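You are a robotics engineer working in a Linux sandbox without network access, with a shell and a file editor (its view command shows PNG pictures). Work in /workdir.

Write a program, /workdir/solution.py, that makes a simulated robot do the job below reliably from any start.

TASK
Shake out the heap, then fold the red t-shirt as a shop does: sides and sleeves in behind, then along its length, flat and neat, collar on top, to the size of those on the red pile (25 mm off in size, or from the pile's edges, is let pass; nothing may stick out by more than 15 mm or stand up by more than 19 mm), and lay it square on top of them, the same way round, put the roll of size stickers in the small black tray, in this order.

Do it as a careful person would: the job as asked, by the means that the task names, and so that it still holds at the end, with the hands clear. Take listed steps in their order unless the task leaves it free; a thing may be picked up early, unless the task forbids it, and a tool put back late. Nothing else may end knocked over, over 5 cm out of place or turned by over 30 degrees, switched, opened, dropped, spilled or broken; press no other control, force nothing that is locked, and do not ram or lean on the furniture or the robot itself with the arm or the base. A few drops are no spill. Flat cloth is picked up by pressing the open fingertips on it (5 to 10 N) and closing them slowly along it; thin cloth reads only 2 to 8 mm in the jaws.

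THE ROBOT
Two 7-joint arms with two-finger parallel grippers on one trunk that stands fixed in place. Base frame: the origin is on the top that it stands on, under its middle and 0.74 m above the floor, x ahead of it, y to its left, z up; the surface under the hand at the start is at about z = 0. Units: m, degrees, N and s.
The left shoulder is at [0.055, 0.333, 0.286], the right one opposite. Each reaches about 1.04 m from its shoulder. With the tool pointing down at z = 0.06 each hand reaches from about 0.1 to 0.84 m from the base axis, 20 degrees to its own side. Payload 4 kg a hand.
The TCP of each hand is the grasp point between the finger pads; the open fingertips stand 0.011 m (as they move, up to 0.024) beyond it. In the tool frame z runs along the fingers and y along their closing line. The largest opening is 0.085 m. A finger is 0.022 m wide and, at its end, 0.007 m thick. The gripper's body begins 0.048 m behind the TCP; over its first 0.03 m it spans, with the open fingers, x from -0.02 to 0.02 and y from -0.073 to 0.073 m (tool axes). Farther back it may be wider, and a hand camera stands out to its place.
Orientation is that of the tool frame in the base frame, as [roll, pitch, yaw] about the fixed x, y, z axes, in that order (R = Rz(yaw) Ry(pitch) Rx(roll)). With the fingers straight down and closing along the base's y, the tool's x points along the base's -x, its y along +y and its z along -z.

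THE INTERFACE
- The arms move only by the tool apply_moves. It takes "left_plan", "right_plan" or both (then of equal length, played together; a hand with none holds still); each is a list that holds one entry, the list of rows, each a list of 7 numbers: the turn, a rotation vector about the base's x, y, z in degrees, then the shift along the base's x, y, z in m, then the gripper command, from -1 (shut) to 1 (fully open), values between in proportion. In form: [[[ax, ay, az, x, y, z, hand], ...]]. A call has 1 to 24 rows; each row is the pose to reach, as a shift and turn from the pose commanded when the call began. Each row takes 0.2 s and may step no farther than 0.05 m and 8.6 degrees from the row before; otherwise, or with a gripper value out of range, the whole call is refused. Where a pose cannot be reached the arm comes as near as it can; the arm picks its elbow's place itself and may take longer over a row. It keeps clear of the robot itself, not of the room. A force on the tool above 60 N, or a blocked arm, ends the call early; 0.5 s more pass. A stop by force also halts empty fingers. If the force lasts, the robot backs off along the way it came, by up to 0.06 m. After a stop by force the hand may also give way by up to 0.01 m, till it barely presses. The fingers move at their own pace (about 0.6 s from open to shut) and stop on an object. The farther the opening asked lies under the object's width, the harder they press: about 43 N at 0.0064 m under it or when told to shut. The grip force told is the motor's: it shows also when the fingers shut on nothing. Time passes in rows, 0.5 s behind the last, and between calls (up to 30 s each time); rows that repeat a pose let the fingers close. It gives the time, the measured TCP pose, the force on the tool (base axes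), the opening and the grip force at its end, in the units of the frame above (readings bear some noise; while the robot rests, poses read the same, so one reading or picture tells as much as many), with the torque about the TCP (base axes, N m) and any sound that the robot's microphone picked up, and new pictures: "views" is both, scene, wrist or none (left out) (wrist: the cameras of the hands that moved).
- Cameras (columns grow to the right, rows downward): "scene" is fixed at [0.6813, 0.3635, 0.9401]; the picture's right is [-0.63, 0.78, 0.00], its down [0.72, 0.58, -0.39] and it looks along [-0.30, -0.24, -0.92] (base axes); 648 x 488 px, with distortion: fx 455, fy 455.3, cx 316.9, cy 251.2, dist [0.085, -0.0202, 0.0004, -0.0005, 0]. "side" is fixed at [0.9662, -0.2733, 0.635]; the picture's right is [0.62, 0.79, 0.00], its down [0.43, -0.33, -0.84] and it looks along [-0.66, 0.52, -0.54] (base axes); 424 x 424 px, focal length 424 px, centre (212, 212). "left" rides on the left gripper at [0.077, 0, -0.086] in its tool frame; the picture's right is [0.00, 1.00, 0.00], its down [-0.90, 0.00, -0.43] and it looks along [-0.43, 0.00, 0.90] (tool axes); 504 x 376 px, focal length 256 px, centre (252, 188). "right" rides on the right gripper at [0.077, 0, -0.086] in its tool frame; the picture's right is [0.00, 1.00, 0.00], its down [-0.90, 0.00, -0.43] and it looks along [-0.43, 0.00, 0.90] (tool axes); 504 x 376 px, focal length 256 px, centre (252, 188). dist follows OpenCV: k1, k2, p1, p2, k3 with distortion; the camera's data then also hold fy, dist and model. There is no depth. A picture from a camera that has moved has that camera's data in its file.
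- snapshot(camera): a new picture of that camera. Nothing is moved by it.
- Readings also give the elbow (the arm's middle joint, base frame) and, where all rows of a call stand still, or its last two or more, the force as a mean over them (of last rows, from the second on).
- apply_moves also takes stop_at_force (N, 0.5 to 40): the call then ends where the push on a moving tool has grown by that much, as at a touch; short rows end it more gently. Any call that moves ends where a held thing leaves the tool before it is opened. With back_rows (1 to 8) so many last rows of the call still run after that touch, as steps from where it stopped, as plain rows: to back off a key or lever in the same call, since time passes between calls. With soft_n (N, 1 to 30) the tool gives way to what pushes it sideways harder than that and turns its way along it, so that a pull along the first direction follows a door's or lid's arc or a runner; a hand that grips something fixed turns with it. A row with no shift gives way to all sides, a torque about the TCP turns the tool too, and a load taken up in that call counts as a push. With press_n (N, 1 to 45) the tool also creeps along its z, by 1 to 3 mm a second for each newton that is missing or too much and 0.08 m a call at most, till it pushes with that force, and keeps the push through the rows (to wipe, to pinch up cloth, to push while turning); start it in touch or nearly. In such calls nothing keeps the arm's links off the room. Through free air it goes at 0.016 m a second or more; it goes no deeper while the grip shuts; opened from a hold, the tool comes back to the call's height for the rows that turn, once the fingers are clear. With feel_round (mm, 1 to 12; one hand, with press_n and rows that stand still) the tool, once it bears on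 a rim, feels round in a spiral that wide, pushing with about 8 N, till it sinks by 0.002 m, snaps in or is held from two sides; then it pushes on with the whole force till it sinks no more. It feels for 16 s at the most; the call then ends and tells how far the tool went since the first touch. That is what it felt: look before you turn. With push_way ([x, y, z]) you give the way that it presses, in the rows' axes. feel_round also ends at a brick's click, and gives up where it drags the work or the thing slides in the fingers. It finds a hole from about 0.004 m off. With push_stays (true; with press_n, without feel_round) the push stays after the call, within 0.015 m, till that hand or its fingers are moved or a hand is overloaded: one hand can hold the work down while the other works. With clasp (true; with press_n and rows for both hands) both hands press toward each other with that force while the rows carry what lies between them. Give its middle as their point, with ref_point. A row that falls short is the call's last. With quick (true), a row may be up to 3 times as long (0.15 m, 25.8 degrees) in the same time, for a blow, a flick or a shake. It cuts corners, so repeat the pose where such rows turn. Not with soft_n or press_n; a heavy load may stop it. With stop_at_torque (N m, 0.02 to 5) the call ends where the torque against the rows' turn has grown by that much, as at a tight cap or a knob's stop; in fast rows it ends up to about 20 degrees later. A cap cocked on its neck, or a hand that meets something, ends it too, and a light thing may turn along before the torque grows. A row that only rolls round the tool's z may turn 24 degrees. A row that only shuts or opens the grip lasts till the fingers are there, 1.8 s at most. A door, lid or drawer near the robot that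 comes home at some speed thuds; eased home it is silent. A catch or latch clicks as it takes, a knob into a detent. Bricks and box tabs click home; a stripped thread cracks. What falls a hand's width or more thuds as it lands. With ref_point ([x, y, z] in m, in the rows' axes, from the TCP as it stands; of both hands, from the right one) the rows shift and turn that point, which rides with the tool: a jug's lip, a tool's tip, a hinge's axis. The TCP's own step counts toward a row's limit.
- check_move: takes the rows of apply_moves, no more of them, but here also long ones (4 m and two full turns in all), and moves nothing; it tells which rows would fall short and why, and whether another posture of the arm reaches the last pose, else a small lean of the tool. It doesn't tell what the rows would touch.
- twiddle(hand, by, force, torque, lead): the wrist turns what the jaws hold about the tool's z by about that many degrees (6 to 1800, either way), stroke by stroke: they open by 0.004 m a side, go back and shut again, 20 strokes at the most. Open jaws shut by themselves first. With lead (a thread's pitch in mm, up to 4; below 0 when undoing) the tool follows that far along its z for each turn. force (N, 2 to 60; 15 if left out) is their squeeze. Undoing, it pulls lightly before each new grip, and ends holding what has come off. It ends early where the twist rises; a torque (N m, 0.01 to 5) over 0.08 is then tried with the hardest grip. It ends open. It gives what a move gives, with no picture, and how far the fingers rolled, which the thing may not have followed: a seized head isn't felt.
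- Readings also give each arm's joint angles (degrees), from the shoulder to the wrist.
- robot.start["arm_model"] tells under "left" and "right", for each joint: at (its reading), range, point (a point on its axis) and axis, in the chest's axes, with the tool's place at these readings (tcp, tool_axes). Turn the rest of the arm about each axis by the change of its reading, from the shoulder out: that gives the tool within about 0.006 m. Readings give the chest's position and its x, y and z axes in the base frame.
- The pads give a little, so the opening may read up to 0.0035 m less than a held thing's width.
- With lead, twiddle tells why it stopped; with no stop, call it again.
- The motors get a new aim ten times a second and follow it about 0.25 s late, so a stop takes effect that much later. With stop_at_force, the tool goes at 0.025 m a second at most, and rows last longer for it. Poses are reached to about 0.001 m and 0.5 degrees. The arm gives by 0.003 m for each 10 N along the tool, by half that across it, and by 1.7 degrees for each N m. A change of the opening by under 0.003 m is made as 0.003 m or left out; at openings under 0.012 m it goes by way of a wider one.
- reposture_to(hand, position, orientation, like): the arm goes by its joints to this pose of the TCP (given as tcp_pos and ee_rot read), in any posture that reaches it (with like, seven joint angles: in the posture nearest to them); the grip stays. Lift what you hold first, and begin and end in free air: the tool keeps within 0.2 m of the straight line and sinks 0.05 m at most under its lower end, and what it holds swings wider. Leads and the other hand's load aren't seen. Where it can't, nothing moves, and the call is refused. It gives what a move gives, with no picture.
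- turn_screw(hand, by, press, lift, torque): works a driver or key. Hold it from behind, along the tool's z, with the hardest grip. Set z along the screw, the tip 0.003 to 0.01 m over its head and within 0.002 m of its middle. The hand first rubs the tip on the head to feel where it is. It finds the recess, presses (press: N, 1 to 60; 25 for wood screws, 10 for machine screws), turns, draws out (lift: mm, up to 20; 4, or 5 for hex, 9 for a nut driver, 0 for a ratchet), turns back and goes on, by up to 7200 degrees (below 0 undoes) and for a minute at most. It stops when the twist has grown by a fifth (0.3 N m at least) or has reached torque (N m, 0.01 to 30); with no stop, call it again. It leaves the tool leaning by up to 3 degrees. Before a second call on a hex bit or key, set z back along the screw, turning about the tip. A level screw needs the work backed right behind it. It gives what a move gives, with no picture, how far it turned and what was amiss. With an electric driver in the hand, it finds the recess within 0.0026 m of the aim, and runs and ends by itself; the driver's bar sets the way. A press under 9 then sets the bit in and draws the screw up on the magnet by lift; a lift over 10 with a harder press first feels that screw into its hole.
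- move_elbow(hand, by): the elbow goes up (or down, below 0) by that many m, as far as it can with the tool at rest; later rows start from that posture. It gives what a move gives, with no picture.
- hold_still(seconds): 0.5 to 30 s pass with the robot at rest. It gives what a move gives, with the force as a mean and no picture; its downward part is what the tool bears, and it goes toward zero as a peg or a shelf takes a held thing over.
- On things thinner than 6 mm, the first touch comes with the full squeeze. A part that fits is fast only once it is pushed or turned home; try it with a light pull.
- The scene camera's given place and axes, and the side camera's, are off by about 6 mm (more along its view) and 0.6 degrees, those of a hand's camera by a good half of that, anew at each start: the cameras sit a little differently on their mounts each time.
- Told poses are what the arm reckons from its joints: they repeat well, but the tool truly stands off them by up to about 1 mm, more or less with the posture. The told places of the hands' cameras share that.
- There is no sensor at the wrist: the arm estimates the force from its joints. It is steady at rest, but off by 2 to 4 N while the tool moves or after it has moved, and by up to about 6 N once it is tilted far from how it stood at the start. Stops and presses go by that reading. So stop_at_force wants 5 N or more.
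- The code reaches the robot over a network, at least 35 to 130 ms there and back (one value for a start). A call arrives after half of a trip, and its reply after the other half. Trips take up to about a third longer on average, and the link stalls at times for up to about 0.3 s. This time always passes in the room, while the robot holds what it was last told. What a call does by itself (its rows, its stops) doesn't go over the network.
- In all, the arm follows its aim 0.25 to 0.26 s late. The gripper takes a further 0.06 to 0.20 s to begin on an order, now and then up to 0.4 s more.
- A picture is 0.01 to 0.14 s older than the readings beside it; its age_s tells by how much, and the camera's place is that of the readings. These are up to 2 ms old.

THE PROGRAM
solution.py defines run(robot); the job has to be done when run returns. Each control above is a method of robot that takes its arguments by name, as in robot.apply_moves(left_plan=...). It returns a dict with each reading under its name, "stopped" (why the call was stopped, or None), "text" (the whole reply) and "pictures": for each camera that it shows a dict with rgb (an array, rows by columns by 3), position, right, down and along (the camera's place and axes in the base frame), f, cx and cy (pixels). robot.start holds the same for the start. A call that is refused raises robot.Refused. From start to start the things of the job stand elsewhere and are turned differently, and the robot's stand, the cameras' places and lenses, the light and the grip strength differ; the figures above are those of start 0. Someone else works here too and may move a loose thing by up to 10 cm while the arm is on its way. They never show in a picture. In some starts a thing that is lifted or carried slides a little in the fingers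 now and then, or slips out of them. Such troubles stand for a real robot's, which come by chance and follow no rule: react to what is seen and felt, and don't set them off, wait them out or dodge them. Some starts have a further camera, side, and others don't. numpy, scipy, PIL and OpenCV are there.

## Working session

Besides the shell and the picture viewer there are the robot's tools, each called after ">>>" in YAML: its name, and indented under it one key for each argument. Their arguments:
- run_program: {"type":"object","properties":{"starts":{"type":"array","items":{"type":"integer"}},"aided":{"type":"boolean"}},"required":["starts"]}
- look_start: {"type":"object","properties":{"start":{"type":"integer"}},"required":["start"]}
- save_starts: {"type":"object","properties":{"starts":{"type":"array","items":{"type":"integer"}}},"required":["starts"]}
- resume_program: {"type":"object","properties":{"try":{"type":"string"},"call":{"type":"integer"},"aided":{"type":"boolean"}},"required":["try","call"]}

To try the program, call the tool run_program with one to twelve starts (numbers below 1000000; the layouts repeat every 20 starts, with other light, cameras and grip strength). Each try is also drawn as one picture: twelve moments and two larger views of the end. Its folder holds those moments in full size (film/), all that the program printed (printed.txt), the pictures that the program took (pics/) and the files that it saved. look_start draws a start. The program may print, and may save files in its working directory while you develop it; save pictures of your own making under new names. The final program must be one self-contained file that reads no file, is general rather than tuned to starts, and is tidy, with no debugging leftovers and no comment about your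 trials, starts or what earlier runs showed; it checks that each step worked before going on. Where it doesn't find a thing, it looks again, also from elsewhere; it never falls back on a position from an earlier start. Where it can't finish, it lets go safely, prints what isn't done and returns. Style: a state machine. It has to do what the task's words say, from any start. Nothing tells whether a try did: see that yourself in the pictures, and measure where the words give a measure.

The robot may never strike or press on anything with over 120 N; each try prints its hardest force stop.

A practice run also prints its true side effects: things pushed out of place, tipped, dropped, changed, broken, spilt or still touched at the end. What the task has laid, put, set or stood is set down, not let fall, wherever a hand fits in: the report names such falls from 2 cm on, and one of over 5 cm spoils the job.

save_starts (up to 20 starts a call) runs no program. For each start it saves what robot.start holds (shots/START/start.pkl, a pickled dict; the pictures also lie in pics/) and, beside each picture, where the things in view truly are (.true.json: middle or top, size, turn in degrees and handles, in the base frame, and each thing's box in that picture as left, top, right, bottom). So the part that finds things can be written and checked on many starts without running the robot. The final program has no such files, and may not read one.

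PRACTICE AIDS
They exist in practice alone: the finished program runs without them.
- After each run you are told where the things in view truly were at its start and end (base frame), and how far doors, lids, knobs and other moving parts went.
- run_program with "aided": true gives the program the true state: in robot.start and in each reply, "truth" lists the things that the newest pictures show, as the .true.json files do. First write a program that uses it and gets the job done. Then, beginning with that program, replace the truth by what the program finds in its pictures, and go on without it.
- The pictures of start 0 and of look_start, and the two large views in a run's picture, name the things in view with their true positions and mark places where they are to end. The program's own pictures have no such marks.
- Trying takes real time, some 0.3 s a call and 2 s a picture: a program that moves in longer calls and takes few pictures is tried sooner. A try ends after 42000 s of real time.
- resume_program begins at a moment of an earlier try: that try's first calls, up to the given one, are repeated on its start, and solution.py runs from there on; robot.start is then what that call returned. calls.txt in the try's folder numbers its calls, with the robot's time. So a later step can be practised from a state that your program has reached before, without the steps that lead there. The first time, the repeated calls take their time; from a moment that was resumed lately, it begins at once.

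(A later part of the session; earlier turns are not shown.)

>>> run_program:
  starts: [43,44,46,51,52,53,55,58,62,68,76,79]

```text
start 43: the program ran to its end; ended at 315 s after 114 calls; force stops 0; side effects: none; picture: runs/016_start43/film.png
truly, at the start (base frame, m): red t-shirt middle [0.494, -0.005, 0.041], its own corners (two of the hem, then the upper outer ends) [[0.399, -0.018, 0.009], [0.502, 0.017, 0.001], [0.408, -0.112, 0.008], [0.419, 0.059, 0.001]], the middle of its top edge [0.6, -0.039, 0.004], 12% lying open; roll of size stickers middle [0.642, 0.337, 0.014], turned 95.0 degrees; band tray top [0.505, 0.343, 0.004], turned 108.0 degrees; small black tray middle [0.505, 0.343, 0.013], turned 108.0 degrees; pink face towel middle [0.41, 0.616, 0.033], its own corners [[0.42, 0.584, 0.007], [0.365, 0.708, 0.027], [0.468, 0.6, 0.007], [0.384, 0.518, 0.043]], 18% lying open; towel basket middle [0.395, 0.62, 0.05], turned 90.0 degrees
truly, at the end (base frame, m): red t-shirt middle [0.501, -0.398, 0.051], its own corners (two of the hem, then the upper outer ends) [[0.352, -0.483, 0.041], [0.363, -0.36, 0.049], [0.49, -0.454, 0.047], [0.501, -0.371, 0.051]], the middle of its top edge [0.317, -0.43, 0.041], 29% lying open; roll of size stickers middle [0.507, 0.343, 0.018], turned 92.0 degrees; band tray top [0.506, 0.343, 0.004], turned 109.0 degrees; small black tray middle [0.506, 0.343, 0.013], turned 109.0 degrees; pink face towel middle [0.41, 0.616, 0.033], its own corners [[0.42, 0.584, 0.007], [0.365, 0.708, 0.027], [0.468, 0.6, 0.007], [0.384, 0.518, 0.043]], 18% lying open; towel basket middle [0.395, 0.62, 0.05], turned 90.0 degrees; folded red t-shirt middle [0.48, -0.399, 0.029], turned 102.0 degrees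; folded red t-shirt middle [0.474, -0.408, 0.009], turned 99.0 degrees
Done.

start 44: the program ran to its end; ended at 378 s after 130 calls; force stops 0; side effects: none; picture: runs/016_start44/film.png
truly, at the start (base frame, m): red t-shirt middle [0.406, -0.135, 0.041], its own corners (two of the hem, then the upper outer ends) [[0.501, -0.122, 0.009], [0.398, -0.157, 0.001], [0.492, -0.028, 0.008], [0.481, -0.199, 0.001]], the middle of its top edge [0.3, -0.101, 0.004], 12% lying open; roll of size stickers middle [0.598, 0.216, 0.014], turned 114.0 degrees; band tray top [0.379, 0.248, 0.004], turned 71.0 degrees; small black tray middle [0.379, 0.248, 0.013], turned 71.0 degrees; pink face towel middle [0.31, 0.516, 0.033], its own corners [[0.32, 0.484, 0.007], [0.265, 0.608, 0.027], [0.368, 0.5, 0.007], [0.284, 0.418, 0.043]], 18% lying open; towel basket middle [0.295, 0.52, 0.05], turned 90.0 degrees
truly, at the end (base frame, m): red t-shirt middle [0.39, -0.481, 0.055], its own corners (two of the hem, then the upper outer ends) [[0.29, -0.582, 0.05], [0.447, -0.604, 0.011], [0.428, -0.365, 0.046], [0.404, -0.483, 0.04]], the middle of its top edge [0.231, -0.446, 0.041], 29% lying open; roll of size stickers middle [0.383, 0.247, 0.018], turned 115.0 degrees; band tray top [0.381, 0.248, 0.004], turned 70.0 degrees; small black tray middle [0.381, 0.248, 0.013], turned 70.0 degrees; pink face towel middle [0.31, 0.519, 0.033], its own corners [[0.319, 0.486, 0.007], [0.265, 0.61, 0.027], [0.367, 0.502, 0.007], [0.283, 0.42, 0.043]], 18% lying open; towel basket middle [0.294, 0.522, 0.05], turned 90.0 degrees; folded red t-shirt middle [0.335, -0.459, 0.029], turned 95.0 degrees; folded red t-shirt middle [0.332, -0.468, 0.009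], turned 93.0 degrees
Setback in inspect: the shirt does not lie square on the pile.
Not done: the shirt does not lie folded on the pile.

start 46: the program ran to its end; ended at 325 s after 113 calls; force stops 0; side effects: none; picture: runs/016_start46/film.png
truly, at the start (base frame, m): red t-shirt middle [0.506, -0.035, 0.041], its own corners (two of the hem, then the upper outer ends) [[0.601, -0.022, 0.009], [0.498, -0.057, 0.001], [0.592, 0.072, 0.008], [0.581, -0.099, 0.001]], the middle of its top edge [0.4, -0.001, 0.004], 12% lying open; roll of size stickers middle [0.659, 0.32, 0.014], turned 102.0 degrees; band tray top [0.494, 0.361, 0.004], turned 59.0 degrees; small black tray middle [0.494, 0.361, 0.013], turned 59.0 degrees; pink face towel middle [0.41, 0.616, 0.033], its own corners [[0.42, 0.584, 0.007], [0.365, 0.708, 0.027], [0.468, 0.6, 0.007], [0.384, 0.518, 0.043]], 18% lying open; towel basket middle [0.395, 0.62, 0.05], turned 90.0 degrees
truly, at the end (base frame, m): red t-shirt middle [0.494, -0.406, 0.054], its own corners (two of the hem, then the upper outer ends) [[0.327, -0.453, 0.043], [0.381, -0.379, 0.056], [0.492, -0.389, 0.047], [0.496, -0.386, 0.067]], the middle of its top edge [0.312, -0.366, 0.041], 27% lying open; roll of size stickers middle [0.496, 0.365, 0.018], turned 101.0 degrees; band tray top [0.495, 0.362, 0.004], turned 58.0 degrees; small black tray middle [0.495, 0.362, 0.013], turned 58.0 degrees; pink face towel middle [0.41, 0.616, 0.033], its own corners [[0.42, 0.584, 0.007], [0.365, 0.708, 0.027], [0.468, 0.6, 0.007], [0.384, 0.518, 0.043]], 18% lying open; towel basket middle [0.395, 0.62, 0.05], turned 90.0 degrees; folded red t-shirt middle [0.465, -0.405, 0.029], turned 81.0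 degrees; folded red t-shirt middle [0.461, -0.406, 0.009], turned 79.0 degrees
Done.

start 51: the program ran to its end; ended at 321 s after 113 calls; force stops 0; side effects: none; picture: runs/016_start51/film.png
truly, at the start (base frame, m): red t-shirt middle [0.456, -0.085, 0.041], its own corners (two of the hem, then the upper outer ends) [[0.551, -0.072, 0.009], [0.448, -0.107, 0.001], [0.542, 0.022, 0.008], [0.531, -0.149, 0.001]], the middle of its top edge [0.35, -0.051, 0.004], 12% lying open; roll of size stickers middle [0.646, 0.263, 0.014], turned 84.0 degrees; band tray top [0.478, 0.314, 0.004], turned 102.0 degrees; small black tray middle [0.478, 0.314, 0.013], turned 102.0 degrees; pink face towel middle [0.36, 0.566, 0.033], its own corners [[0.37, 0.534, 0.007], [0.315, 0.658, 0.027], [0.418, 0.55, 0.007], [0.334, 0.468, 0.043]], 18% lying open; towel basket middle [0.345, 0.57, 0.05], turned 90.0 degrees
truly, at the end (base frame, m): red t-shirt middle [0.414, -0.46, 0.053], its own corners (two of the hem, then the upper outer ends) [[0.314, -0.526, 0.044], [0.29, -0.39, 0.052], [0.396, -0.514, 0.048], [0.421, -0.446, 0.049]], the middle of its top edge [0.212, -0.439, 0.041], 30% lying open; roll of size stickers middle [0.49, 0.313, 0.018], turned 90.0 degrees; band tray top [0.48, 0.313, 0.004], turned 102.0 degrees; small black tray middle [0.48, 0.313, 0.013], turned 102.0 degrees; pink face towel middle [0.36, 0.566, 0.033], its own corners [[0.37, 0.534, 0.007], [0.315, 0.658, 0.027], [0.418, 0.55, 0.007], [0.334, 0.468, 0.043]], 18% lying open; towel basket middle [0.345, 0.57, 0.05], turned 90.0 degrees; folded red t-shirt middle [0.383, -0.46, 0.029], turned 86.0 degrees; folded red t-shirt middle [0.378, -0.458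, 0.009], turned 83.0 degrees
Done.

start 52: the program ran to its end; ended at 374 s after 134 calls; force stops 0; side effects: none; picture: runs/016_start52/film.png
truly, at the start (base frame, m): red t-shirt middle [0.406, -0.035, 0.041], its own corners (two of the hem, then the upper outer ends) [[0.501, -0.022, 0.009], [0.398, -0.057, 0.001], [0.492, 0.072, 0.008], [0.481, -0.099, 0.001]], the middle of its top edge [0.3, -0.001, 0.004], 12% lying open; roll of size stickers middle [0.581, 0.313, 0.014], turned 112.0 degrees; band tray top [0.416, 0.341, 0.004], turned 92.0 degrees; small black tray middle [0.416, 0.341, 0.013], turned 92.0 degrees; pink face towel middle [0.31, 0.616, 0.033], its own corners [[0.32, 0.584, 0.007], [0.265, 0.708, 0.027], [0.368, 0.6, 0.007], [0.284, 0.518, 0.043]], 18% lying open; towel basket middle [0.295, 0.62, 0.05], turned 90.0 degrees
truly, at the end (base frame, m): red t-shirt middle [0.464, -0.466, 0.054], its own corners (two of the hem, then the upper outer ends) [[0.326, -0.575, 0.041], [0.475, -0.48, 0.04], [0.514, -0.314, 0.042], [0.475, -0.51, 0.044]], the middle of its top edge [0.256, -0.446, 0.041], 30% lying open; roll of size stickers middle [0.42, 0.35, 0.018], turned 113.0 degrees; band tray top [0.418, 0.345, 0.004], turned 91.0 degrees; small black tray middle [0.418, 0.345, 0.013], turned 91.0 degrees; pink face towel middle [0.31, 0.616, 0.033], its own corners [[0.32, 0.584, 0.007], [0.265, 0.708, 0.027], [0.368, 0.6, 0.007], [0.284, 0.518, 0.043]], 18% lying open; towel basket middle [0.295, 0.62, 0.05], turned 90.0 degrees; folded red t-shirt middle [0.404, -0.444, 0.029], turned 93.0 degrees; folded red t-shirt middle [0.401, -0.451, 0.009], turned 91.0 degrees
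Setback in inspect: the shirt does not lie square on the pile.
Not done: the shirt does not lie folded on the pile.

start 53: the program ran to its end; ended at 314 s after 114 calls; force stops 0; side effects: none; picture: runs/016_start53/film.png
truly, at the start (base frame, m): red t-shirt middle [0.506, -0.035, 0.041], its own corners (two of the hem, then the upper outer ends) [[0.601, -0.022, 0.009], [0.498, -0.057, 0.001], [0.592, 0.072, 0.008], [0.581, -0.099, 0.001]], the middle of its top edge [0.4, -0.001, 0.004], 12% lying open; roll of size stickers middle [0.693, 0.326, 0.014], turned 105.0 degrees; band tray top [0.516, 0.354, 0.004], turned 93.0 degrees; small black tray middle [0.516, 0.354, 0.013], turned 93.0 degrees; pink face towel middle [0.41, 0.616, 0.033], its own corners [[0.42, 0.584, 0.007], [0.365, 0.708, 0.027], [0.468, 0.6, 0.007], [0.384, 0.518, 0.043]], 18% lying open; towel basket middle [0.395, 0.62, 0.05], turned 90.0 degrees; folded red t-shirt middle [0.436, -0.39, 0.029], turned 107.0 degrees; folded red t-shirt middle [0.436, -0.394, 0.009], turned 105.0 degrees
truly, at the end (base frame, m): red t-shirt middle [0.482, -0.396, 0.057], its own corners (two of the hem, then the upper outer ends) [[0.345, -0.51, 0.041], [0.491, -0.418, 0.041], [0.505, -0.254, 0.043], [0.496, -0.392, 0.04]], the middle of its top edge [0.266, -0.427, 0.041], 28% lying open; roll of size stickers middle [0.52, 0.353, 0.018], turned 105.0 degrees; band tray top [0.517, 0.354, 0.004], turned 94.0 degrees; small black tray middle [0.517, 0.354, 0.013], turned 94.0 degrees; pink face towel middle [0.41, 0.616, 0.033], its own corners [[0.42, 0.584, 0.007], [0.365, 0.708, 0.027], [0.468, 0.6, 0.007], [0.384, 0.518, 0.043]], 18% lying open; towel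 basket middle [0.395, 0.62, 0.05], turned 90.0 degrees; folded red t-shirt middle [0.436, -0.39, 0.029], turned 107.0 degrees; folded red t-shirt middle [0.436, -0.394, 0.009], turned 105.0 degrees
Done.

start 55: the program ran to its end; ended at 361 s after 122 calls; force stops 0; side effects: none; picture: runs/016_start55/film.png
truly, at the start (base frame, m): red t-shirt middle [0.444, -0.055, 0.041], its own corners (two of the hem, then the upper outer ends) [[0.349, -0.068, 0.009], [0.452, -0.033, 0.001], [0.358, -0.162, 0.008], [0.369, 0.009, 0.001]], the middle of its top edge [0.55, -0.089, 0.004], 12% lying open; roll of size stickers middle [0.606, 0.279, 0.014], turned 51.0 degrees; band tray top [0.454, 0.291, 0.004], turned 119.0 degrees; small black tray middle [0.454, 0.291, 0.013], turned 119.0 degrees; pink face towel middle [0.36, 0.566, 0.033], its own corners [[0.37, 0.534, 0.007], [0.315, 0.658, 0.027], [0.418, 0.55, 0.007], [0.334, 0.468, 0.043]], 18% lying open
truly, at the end (base frame, m): red t-shirt middle [0.436, -0.45, 0.054], its own corners (two of the hem, then the upper outer ends) [[0.282, -0.553, 0.041], [0.546, -0.508, 0.041], [0.468, -0.345, 0.04], [0.433, -0.453, 0.04]], the middle of its top edge [0.221, -0.423, 0.042], 30% lying open; roll of size stickers middle [0.478, 0.301, 0.018], turned 60.0 degrees; band tray top [0.463, 0.295, 0.004], turned 119.0 degrees; small black tray middle [0.463, 0.295, 0.013], turned 119.0 degrees; pink face towel middle [0.36, 0.566, 0.033], its own corners [[0.37, 0.534, 0.007], [0.315, 0.658, 0.027], [0.418, 0.55, 0.007], [0.334, 0.468, 0.043]], 17% lying open; towel basket middle [0.345, 0.57, 0.05], turned 90.0 degrees; folded red t-shirt middle [0.377, -0.43, 0.029], turned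 95.0 degrees; folded red t-shirt middle [0.373, -0.438, 0.009], turned 92.0 degrees
Done.

start 58: the program ran to its end; ended at 348 s after 123 calls; force stops 0; side effects: none; picture: runs/016_start58/film.png
truly, at the start (base frame, m): red t-shirt middle [0.394, -0.005, 0.041], its own corners (two of the hem, then the upper outer ends) [[0.299, -0.018, 0.009], [0.402, 0.017, 0.001], [0.308, -0.112, 0.008], [0.319, 0.059, 0.001]], the middle of its top edge [0.5, -0.039, 0.004], 12% lying open; roll of size stickers middle [0.551, 0.308, 0.014], turned 100.0 degrees; band tray top [0.378, 0.35, 0.004], turned 106.0 degrees; small black tray middle [0.378, 0.35, 0.013], turned 106.0 degrees; pink face towel middle [0.31, 0.616, 0.033], its own corners [[0.32, 0.584, 0.007], [0.265, 0.708, 0.027], [0.368, 0.6, 0.007], [0.284, 0.518, 0.043]], 18% lying open; towel basket middle [0.295, 0.62, 0.05], turned 90.0 degrees
truly, at the end (base frame, m): red t-shirt middle [0.366, -0.443, 0.053], its own corners (two of the hem, then the upper outer ends) [[0.23, -0.496, 0.044], [0.226, -0.387, 0.049], [0.385, -0.465, 0.044], [0.344, -0.388, 0.068]], the middle of its top edge [0.209, -0.432, 0.042], 27% lying open; roll of size stickers middle [0.382, 0.35, 0.018], turned 99.0 degrees; band tray top [0.38, 0.35, 0.004], turned 107.0 degrees; small black tray middle [0.38, 0.35, 0.013], turned 107.0 degrees; pink face towel middle [0.31, 0.616, 0.033], its own corners [[0.32, 0.584, 0.007], [0.265, 0.708, 0.027], [0.368, 0.6, 0.007], [0.284, 0.518, 0.043]], 18% lying open; towel basket middle [0.295, 0.62, 0.05], turned 90.0 degrees; folded red t-shirt middle [0.348, -0.442, 0.029], turned 95.0 degrees; folded red t-shirt middle [0.344, -0.451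, 0.009], turned 93.0 degrees
Done.

start 62: the program ran to its end; ended at 389 s after 153 calls; force stops 0; side effects: none; picture: runs/016_start62/film.png
truly, at the start (base frame, m): red t-shirt middle [0.506, 0.065, 0.041], its own corners (two of the hem, then the upper outer ends) [[0.601, 0.078, 0.009], [0.498, 0.043, 0.001], [0.592, 0.172, 0.008], [0.581, 0.001, 0.001]], the middle of its top edge [0.4, 0.099, 0.004], 12% lying open; roll of size stickers middle [0.67, 0.409, 0.014], turned 83.0 degrees; band tray top [0.535, 0.445, 0.004], turned -150.0 degrees; small black tray middle [0.535, 0.445, 0.013], turned -150.0 degrees; folded red t-shirt middle [0.518, -0.276, 0.029], turned 72.0 degrees; folded red t-shirt middle [0.515, -0.288, 0.009], turned 69.0 degrees
truly, at the end (base frame, m): red t-shirt middle [0.573, -0.281, 0.051], its own corners (two of the hem, then the upper outer ends) [[0.382, -0.371, 0.043], [0.723, -0.275, 0.029], [0.631, -0.154, 0.017], [0.564, -0.288, 0.047]], the middle of its top edge [0.382, -0.183, 0.041], 31% lying open; roll of size stickers middle [0.544, 0.443, 0.018], turned 84.0 degrees; band tray top [0.543, 0.446, 0.004], turned -152.0 degrees; small black tray middle [0.543, 0.446, 0.013], turned -152.0 degrees; pink face towel middle [0.41, 0.716, 0.033], its own corners [[0.42, 0.684, 0.007], [0.365, 0.808, 0.027], [0.468, 0.7, 0.007], [0.384, 0.618, 0.043]], 18% lying open; towel basket middle [0.395, 0.72, 0.05], turned 90.0 degrees; folded red t-shirt middle [0.518, -0.276, 0.029], turned 72.0 degrees; folded red t-shirt middle [0.515, -0.288, 0.009], turned 69.0 degrees
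Setback in fold_length: the edge of the cloth cannot be pinched.
Setback in inspect: the shirt does not lie square on the pile.
Not done: the shirt does not lie folded on the pile.

start 68: the program ran to its end; ended at 327 s after 114 calls; force stops 0; side effects: none; picture: runs/016_start68/film.png
truly, at the start (base frame, m): red t-shirt middle [0.494, -0.005, 0.041], its own corners (two of the hem, then the upper outer ends) [[0.399, -0.018, 0.009], [0.502, 0.017, 0.001], [0.408, -0.112, 0.008], [0.419, 0.059, 0.001]], the middle of its top edge [0.6, -0.039, 0.004], 12% lying open; roll of size stickers middle [0.695, 0.315, 0.014], turned 81.0 degrees; band tray top [0.489, 0.347, 0.004], turned 81.0 degrees; small black tray middle [0.489, 0.347, 0.013], turned 81.0 degrees; pink face towel middle [0.41, 0.616, 0.033], its own corners [[0.42, 0.584, 0.007], [0.365, 0.708, 0.027], [0.468, 0.6, 0.007], [0.384, 0.518, 0.043]], 18% lying open; towel basket middle [0.395, 0.62, 0.05], turned 90.0 degrees; folded red t-shirt middle [0.463, -0.398, 0.029], turned 80.0 degrees; folded red t-shirt middle [0.459, -0.401, 0.009], turned 77.0 degrees
truly, at the end (base frame, m): red t-shirt middle [0.484, -0.397, 0.052], its own corners (two of the hem, then the upper outer ends) [[0.313, -0.455, 0.045], [0.386, -0.369, 0.057], [0.499, -0.355, 0.055], [0.484, -0.363, 0.064]], the middle of its top edge [0.303, -0.37, 0.041], 28% lying open; roll of size stickers middle [0.493, 0.353, 0.018], turned 81.0 degrees; band tray top [0.494, 0.35, 0.004], turned 82.0 degrees; small black tray middle [0.494, 0.35, 0.013], turned 82.0 degrees; pink face towel middle [0.41, 0.616, 0.033], its own corners [[0.42, 0.584, 0.007], [0.365, 0.708, 0.027], [0.468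, 0.6, 0.007], [0.384, 0.518, 0.043]], 18% lying open; towel basket middle [0.395, 0.62, 0.05], turned 90.0 degrees; folded red t-shirt middle [0.463, -0.398, 0.029], turned 80.0 degrees; folded red t-shirt middle [0.459, -0.401, 0.009], turned 77.0 degrees
Done.

start 76: the program ran to its end; ended at 347 s after 123 calls; force stops 0; side effects: none; picture: runs/016_start76/film.png
truly, at the start (base frame, m): red t-shirt middle [0.494, -0.005, 0.041], its own corners (two of the hem, then the upper outer ends) [[0.399, -0.018, 0.009], [0.502, 0.017, 0.001], [0.408, -0.112, 0.008], [0.419, 0.059, 0.001]], the middle of its top edge [0.6, -0.039, 0.004], 12% lying open; roll of size stickers middle [0.656, 0.321, 0.014], turned 84.0 degrees; band tray top [0.496, 0.363, 0.004], turned 87.0 degrees; small black tray middle [0.496, 0.363, 0.013], turned 87.0 degrees; pink face towel middle [0.41, 0.616, 0.033], its own corners [[0.42, 0.584, 0.007], [0.365, 0.708, 0.027], [0.468, 0.6, 0.007], [0.384, 0.518, 0.043]], 18% lying open; towel basket middle [0.395, 0.62, 0.05], turned 90.0 degrees
truly, at the end (base frame, m): red t-shirt middle [0.523, -0.391, 0.053], its own corners (two of the hem, then the upper outer ends) [[0.371, -0.455, 0.041], [0.387, -0.364, 0.055], [0.537, -0.378, 0.045], [0.519, -0.366, 0.065]], the middle of its top edge [0.337, -0.39, 0.041], 28% lying open; roll of size stickers middle [0.502, 0.358, 0.018], turned 93.0 degrees; band tray top [0.5, 0.36, 0.004], turned 87.0 degrees; small black tray middle [0.5, 0.36, 0.013], turned 87.0 degrees; pink face towel middle [0.41, 0.616, 0.033], its own corners [[0.42, 0.584, 0.007], [0.365, 0.708, 0.027], [0.468, 0.6, 0.007], [0.384, 0.518, 0.043]], 18% lying open; towel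 basket middle [0.395, 0.62, 0.05], turned 90.0 degrees; folded red t-shirt middle [0.501, -0.391, 0.029], turned 92.0 degrees; folded red t-shirt middle [0.497, -0.397, 0.009], turned 90.0 degrees
Setback in clear_roll: the roll was not carried.
Done.

start 79: the program ran to its end; ended at 339 s after 116 calls; force stops 0; side effects: none; picture: runs/016_start79/film.png
truly, at the start (base frame, m): red t-shirt middle [0.494, 0.095, 0.041], its own corners (two of the hem, then the upper outer ends) [[0.399, 0.082, 0.009], [0.502, 0.117, 0.001], [0.408, -0.012, 0.008], [0.419, 0.159, 0.001]], the middle of its top edge [0.6, 0.061, 0.004], 12% lying open; roll of size stickers middle [0.651, 0.421, 0.014], turned 77.0 degrees; band tray top [0.507, 0.457, 0.004], turned 86.0 degrees; small black tray middle [0.507, 0.457, 0.013], turned 86.0 degrees; pink face towel middle [0.41, 0.716, 0.033], its own corners [[0.42, 0.684, 0.007], [0.365, 0.808, 0.027], [0.468, 0.7, 0.007], [0.384, 0.618, 0.043]], 18% lying open; towel basket middle [0.395, 0.72, 0.05], turned 90.0 degrees; folded red t-shirt middle [0.515, -0.285, 0.029], turned 74.0 degrees
truly, at the end (base frame, m): red t-shirt middle [0.542, -0.287, 0.054], its own corners (two of the hem, then the upper outer ends) [[0.382, -0.298, 0.044], [0.443, -0.244, 0.057], [0.545, -0.261, 0.044], [0.542, -0.254, 0.072]], the middle of its top edge [0.361, -0.23, 0.041], 28% lying open; roll of size stickers middle [0.512, 0.471, 0.018], turned 72.0 degrees; band tray top [0.512, 0.464, 0.004], turned 86.0 degrees; small black tray middle [0.512, 0.464, 0.013], turned 86.0 degrees; pink face towel middle [0.41, 0.716, 0.033], its own corners [[0.42, 0.684, 0.007], [0.365, 0.808, 0.027], [0.468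, 0.7, 0.007], [0.384, 0.618, 0.043]], 18% lying open; towel basket middle [0.395, 0.72, 0.05], turned 90.0 degrees; folded red t-shirt middle [0.515, -0.285, 0.029], turned 74.0 degrees; folded red t-shirt middle [0.512, -0.295, 0.009], turned 71.0 degrees
Setback in stow_roll: the roll was not carried.
Done.
```

```bash
cd /workdir; cat vis3.py | head -60; python vis3.py 016 strip
```

```text
"""stage pictures of runs >= 12"""
from vis import *
def L(run,s): return open(f'/workdir/runs/{run:03d}_start{s}/log.txt').read().split('\n')
def pile(run,s):
    v=[float(x) for x in re.findall(r'-?\d+\.\d+',[x for x in L(run,s) if x.startswith('found')][0])]
    return Box(v[2:4],along(v[4]),v[5],v[6])
def shot(run,s,tag,h,k=0):
    """the pair of pictures taken at the k-th log line with this tag"""
    ls=[l for l in L(run,s) if l.startswith(tag+' t=')]
    if not ls: return None
    tips={g:np.array(eval(re.search(r"\('%s', (\[.*?\])"%g[0],ls[k]).group(1))) for g in HANDS}
    for f in pics(run,s,'left'):
        if not os.path.exists(f.replace('left','right')): continue
        P={g:np.array(json.load(open(f.replace('left',g)[:-4]+'.json'))['position']) for g in HANDS}
        if all(abs(np.linalg.norm(P[g]-tips[g])-0.134)<0.004 for g in HANDS) and np.linalg.norm(P['left']-P['right'])<1.2 and int(os.path.basename(f)[:3])>40: return f
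def one(f,z,x,y,k,name,box=None):
    im=up(classes(View(load(f),0.085).plan(z))[0],x,y); im=cv2.resize(im,None,fx=k,fy=k,interpolation=cv2.INTER_CUBIC)
    if box: cv2.polylines(im,[np.round(np.array([[y[1]-c[1],x[1]-c[0]] for c in box.corners()])/CELL*k-k/2).astype(np.int32)],True,(0,255,0),1)
    return lab(im,name)
if __name__=='__main__':
    run,what=int(sys.argv[1]),sys.argv[2]; T=[]
    for s in (map(int,sys.argv[3:]) if len(sys.argv)>3 else runs(run)):
        if what in('strip','near') and (f:=shot(run,s,'sides in' if what=='strip' else 'near folded','left',0)):
            l,r=load(f)['position'],load(f.replace('left','right'))['position']; c=(l[1]+r[1])/2
            T.append(top(f,HANDS,0.004,(0.17,0.57) if what=='strip' else (0.17,0.8),(c-0.38,c+0.38),1.6 if what=='strip' else 1.2,str(s))); n=3 if what=='strip' else 4
        if what=='packet' and (f:=shot(run,s,'folded','left',0)):
            l=load(f)['position']; T.append(one(f,0.012,(l[0]-0.19,l[0]+0.19),(l[1]-0.22,l[1]+0.22),2.1,str(s))); n=4
        if what=='stack' and any(l.startswith('stacked') for l in L(run,s)) and (f:=pics(run,s,'right')[-1]):
            b=pile(run,s); p=b.middle; T.append(one(f,0.06,(p[0]-0.23,p[0]+0.23),(p[1]-0.21,p[1]+0.21),2.1,str(s),b)); n=4
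    grid(T,n)
```

View /workdir/tmp/a.png

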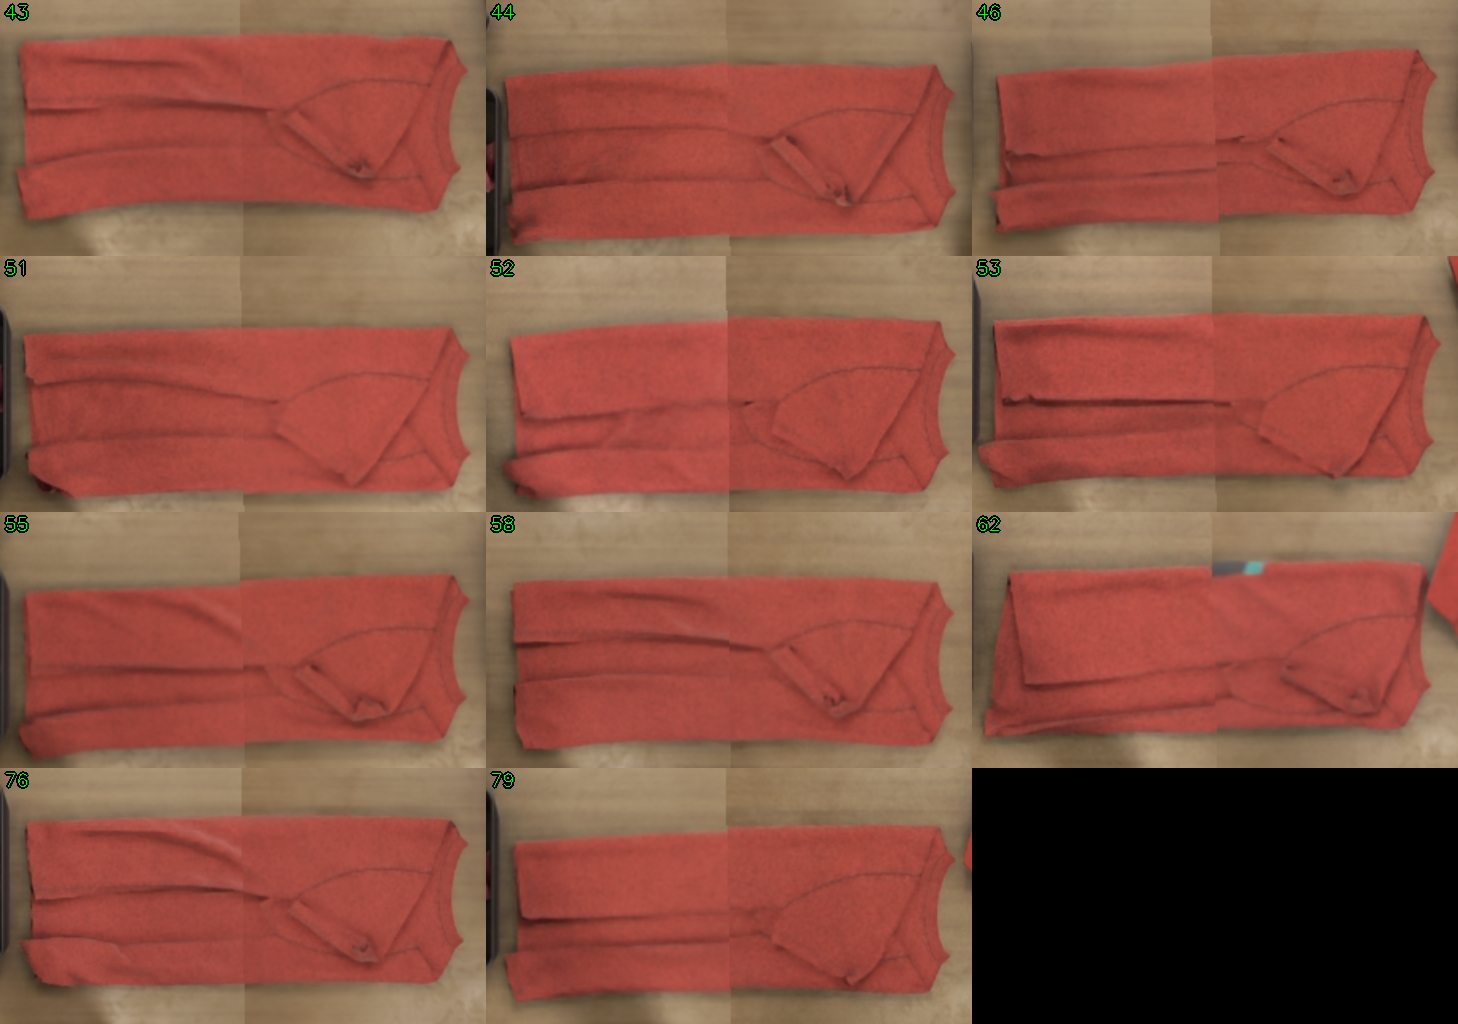

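```bash
cd /workdir; python vis3.py 016 packet; cp tmp/a.png tmp/a1.png; python vis3.py 016 stack; for s in 43 44 46 51 52 53 55 58 62 68 76 79; do echo "== $s"; grep -E "^(packet|peeled|over the pile|on the pile|result)" runs/016_start$s/log.txt | sed -E "s/ real=[0-9]+//" | cut -c1-210; done
```

```text
== 43
packet [0.359, 0.058] -86.196 0.359 0.279 print [-0.006, 0.005] -83.855 stray 0.004 ink 0.022
peeled t=254.0 ('l', [0.488, -0.113, 0.296], [-1.6, 1.2, -1.0], 0.0064, -44) ('r', [0.253, -0.128, 0.297], [1.4, -0.2, -0.7], 0.0067, 24) 
over the pile t=259.7 ('l', [0.668, -0.235, 0.352], [-0.6, -0.1, 1.7], 0.0064, -32) ('r', [0.713, -0.469, 0.352], [0.0, 2.4, -0.5], 0.0064, 90) 
on the pile t=262.9 ('l', [0.359, -0.301, 0.056], [0.6, 0.7, 2.8], 0.0064, -27) ('r', [0.402, -0.536, 0.055], [3.4, 2.4, 0.1], 0.0064, 95) 
result (array([-0.00956359,  0.00173162]), 1.233639560682228) stray 0.021 ink 0.02
== 44
packet [0.327, 0.073] -89.712 0.364 0.289 print [-0.012, 0.015] -92.71 stray 0.009 ink 0.02
peeled t=296.0 ('l', [0.436, -0.11, 0.293], [0.1, 0.1, -1.8], 0.0055, -54) ('r', [0.203, -0.109, 0.293], [-0.5, -0.5, -1.0], 0.0061, -142) 
over the pile t=301.2 ('l', [0.547, -0.327, 0.351], [-0.1, -0.8, -0.2], 0.0055, -38) ('r', [0.563, -0.562, 0.349], [-2.1, 2.0, -1.3], 0.0043, -84) 
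on the pile t=304.5 ('l', [0.235, -0.36, 0.055], [0.8, -0.4, 1.1], 0.0055, -32) ('r', [0.252, -0.592, 0.055], [2.5, 0.5, 1.0], 0.0043, -73) 
result (array([-0.02171774, -0.00655698]), 0.36838957438357234) stray 0.036 ink 0.016
== 46
packet [0.33, 0.056] -85.831 0.353 0.261 print [-0.002, 0.02] -83.414 stray 0.007 ink 0.021
peeled t=262.7 ('l', [0.446, -0.113, 0.301], [-2.3, 0.0, 0.1], 0.0072, -43) ('r', [0.238, -0.129, 0.3], [0.7, 0.4, -1.7], 0.008, 22) 
over the pile t=267.7 ('l', [0.7, -0.325, 0.359], [0.3, 0.2, -0.3], 0.0068, -35) ('r', [0.665, -0.534, 0.36], [-0.3, 1.8, -1.5], 0.008, 90) 
on the pile t=271.0 ('l', [0.38, -0.281, 0.056], [1.3, 0.1, 2.0], 0.0068, -29) ('r', [0.346, -0.492, 0.055], [1.1, 0.7, 1.7], 0.008, 89) 
result (array([-0.00056745,  0.02451922]), 0.9357182929159258) stray 0.007 ink 0.018
== 51
packet [0.311, 0.053] -88.052 0.357 0.266 print [-0.007, 0.005] -87.801 stray 0.006 ink 0.02
peeled t=265.1 ('l', [0.426, -0.122, 0.299], [-1.2, -1.2, -2.2], 0.0047, -41) ('r', [0.213, -0.127, 0.299], [-0.6, 0.6, -1.0], 0.0051, 20) 
over the pile t=270.6 ('l', [0.607, -0.365, 0.357], [1.7, -2.5, -3.6], 0.0047, -28) ('r', [0.585, -0.577, 0.356], [-1.5, 2.0, -0.1], 0.0047, 90) 
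on the pile t=273.8 ('l', [0.29, -0.341, 0.056], [2.5, -1.8, -0.1], 0.0044, -24) ('r', [0.266, -0.554, 0.055], [-1.0, 1.8, 0.7], 0.0047, 96) 
result (array([-0.01841192,  0.00948826]), 2.062847527790809) stray 0.021 ink 0.019
== 52
packet [0.332, 0.097] -89.657 0.371 0.278 print [-0.01, 0.02] -88.208 stray 0.007 ink 0.022
peeled t=306.3 ('l', [0.44, -0.09, 0.288], [-0.6, 0.0, -0.7], 0.0034, -61) ('r', [0.217, -0.091, 0.284], [0.4, 0.2, -1.5], 0.0072, 21) 
over the pile t=311.7 ('l', [0.624, -0.325, 0.343], [0.3, 1.4, -1.1], 0.0034, -46) ('r', [0.631, -0.548, 0.343], [0.8, 0.7, -1.4], 0.0072, 96) 
on the pile t=315.1 ('l', [0.317, -0.345, 0.055], [1.9, 0.2, -1.5], 0.0034, -39) ('r', [0.326, -0.569, 0.056], [2.0, 0.3, 1.6], 0.0072, 98) 
result (array([-0.01143254,  0.01258254]), 2.0302002338121232) stray 0.031 ink 0.018
== 53
packet [0.37, 0.058] -87.757 0.358 0.262 print [-0.004, 0.022] -85.296 stray 0.007 ink 0.021
peeled t=257.6 ('l', [0.483, -0.117, 0.297], [-0.5, -0.3, -1.6], 0.005, -46) ('r', [0.265, -0.126, 0.296], [0.3, -0.2, -0.6], 0.0076, 24) 
over the pile t=261.8 ('l', [0.606, -0.22, 0.353], [1.3, -2.0, -2.4], 0.0047, -33) ('r', [0.668, -0.43, 0.355], [-1.6, 0.8, 0.0], 0.0076, 91) 
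on the pile t=265.0 ('l', [0.302, -0.315, 0.056], [1.0, -1.7, 0.6], 0.0047, -27) ('r', [0.365, -0.528, 0.056], [-0.6, 1.2, 1.0], 0.0076, 99) 
result (array([-0.02124867,  0.01195668]), 3.8566219565603674) stray 0.019 ink 0.018
== 55
packet [0.323, 0.071] -86.128 0.359 0.266 print [-0.013, 0.022] -84.64 stray 0.009 ink 0.022
peeled t=303.5 ('l', [0.438, -0.1, 0.294], [-2.3, -0.8, 0.1], 0.0048, -41) ('r', [0.217, -0.117, 0.295], [0.4, 1.0, -0.4], 0.0064, 22) 
over the pile t=308.6 ('l', [0.587, -0.302, 0.354], [0.1, -1.2, 1.3], 0.0048, -27) ('r', [0.602, -0.525, 0.352], [-0.2, 1.4, -2.0], 0.0064, 90) 
on the pile t=311.8 ('l', [0.272, -0.331, 0.056], [-0.4, -0.2, 1.7], 0.0045, -22) ('r', [0.288, -0.554, 0.055], [0.3, 2.6, 1.0], 0.0061, 97) 
result (array([-0.01761474,  0.01104464]), 0.8128085803141536) stray 0.03 ink 0.017
== 58
packet [0.34, 0.062] -85.033 0.353 0.273 print [-0.011, 0.006] -88.442 stray 0.005 ink 0.021
peeled t=291.8 ('l', [0.458, -0.106, 0.303], [-2.6, -1.4, -0.4], 0.0043, -44) ('r', [0.237, -0.126, 0.302], [0.5, 0.7, -0.4], 0.0065, 22) 
over the pile t=296.1 ('l', [0.553, -0.313, 0.359], [-3.2, 0.1, -1.3], 0.004, -30) ('r', [0.567, -0.536, 0.358], [-1.5, 1.4, -0.8], 0.0065, 89) 
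on the pile t=299.4 ('l', [0.231, -0.34, 0.056], [-0.2, -0.3, 0.5], 0.004, -24) ('r', [0.244, -0.563, 0.056], [0.2, 1.7, 0.1], 0.0059, 101) 
result (array([-0.01520162,  0.00366963]), -2.7968820102347083) stray 0.014 ink 0.018
== 62
packet [0.322, 0.122] -84.278 0.356 0.277 print [-0.022, 0.044] -76.353 stray 0.005 ink 0.019
peeled t=317.4 ('l', [0.445, -0.045, 0.303], [-1.3, -0.8, 0.9], 0.0056, -12) ('r', [0.244, -0.066, 0.299], [0.6, 0.5, -1.3], 0.0065, 41) 
over the pile t=322.4 ('l', [0.761, -0.236, 0.354], [-2.3, -0.3, -1.1], 0.0053, -7) ('r', [0.692, -0.428, 0.357], [-1.5, 0.1, -1.8], 0.0056, 82) 
on the pile t=325.8 ('l', [0.456, -0.136, 0.056], [-1.8, 1.5, 1.8], 0.0053, -5) ('r', [0.389, -0.329, 0.056], [2.5, -1.1, 0.8], 0.0056, 84) 
result (array([-0.02167965,  0.05837206]), 8.223773246884218) stray 0.033 ink 0.019
== 68
packet [0.329, 0.065] -86.997 0.352 0.268 print [-0.012, 0.014] -82.946 stray 0.005 ink 0.021
peeled t=270.3 ('l', [0.443, -0.105, 0.304], [-4.0, 2.3, -0.1], 0.006, -50) ('r', [0.227, -0.118, 0.302], [1.8, -0.4, -0.5], 0.0072, 24) 
over the pile t=275.2 ('l', [0.698, -0.321, 0.359], [-3.6, -0.2, -2.6], 0.0048, -39) ('r', [0.656, -0.535, 0.359], [0.5, 1.8, 0.6], 0.0068, 89) 
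on the pile t=278.6 ('l', [0.378, -0.266, 0.057], [-0.2, 1.4, 1.1], 0.0048, -35) ('r', [0.337, -0.483, 0.057], [1.1, 1.5, 1.8], 0.0068, 87) 
result (array([-0.01853511,  0.02215891]), 3.3121621409697335) stray 0.01 ink 0.02
== 76
packet [0.35, 0.04] -92.064 0.347 0.269 print [-0.002, 0.018] -89.106 stray 0.006 ink 0.021
peeled t=288.3 ('l', [0.447, -0.139, 0.311], [-1.3, -0.7, -0.8], 0.0065, -53) ('r', [0.234, -0.13, 0.308], [1.0, -2.2, -0.8], 0.0068, 18) 
over the pile t=293.1 ('l', [0.715, -0.272, 0.364], [-2.0, 0.2, 0.2], 0.0065, -40) ('r', [0.718, -0.488, 0.366], [-0.1, 0.4, -2.0], 0.0065, 86) 
on the pile t=296.4 ('l', [0.384, -0.289, 0.056], [0.7, -3.4, 2.9], 0.0065, -37) ('r', [0.388, -0.508, 0.056], [0.2, 0.9, -0.4], 0.0065, 95) 
result (array([-0.00832901,  0.01538374]), 2.3789811143966224) stray 0.012 ink 0.02
== 79
packet [0.333, 0.122] -85.94 0.356 0.259 print [-0.01, 0.012] -82.846 stray 0.006 ink 0.021
peeled t=260.7 ('l', [0.449, -0.049, 0.298], [-1.2, -1.8, 0.3], 0.0065, -12) ('r', [0.239, -0.064, 0.298], [3.1, -0.3, -1.8], 0.0068, 28) 
over the pile t=265.7 ('l', [0.752, -0.236, 0.355], [-2.1, -4.6, -0.6], 0.0065, -5) ('r', [0.689, -0.439, 0.357], [1.1, 0.9, 1.2], 0.0068, 92) 
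on the pile t=269.1 ('l', [0.443, -0.15, 0.057], [1.1, -3.9, 0.9], 0.0065, -3) ('r', [0.379, -0.354, 0.055], [1.8, 0.3, 1.8], 0.0068, 92) 
result (array([-0.00783531,  0.01964137]), 2.807840571172017) stray 0.01 ink 0.02
```

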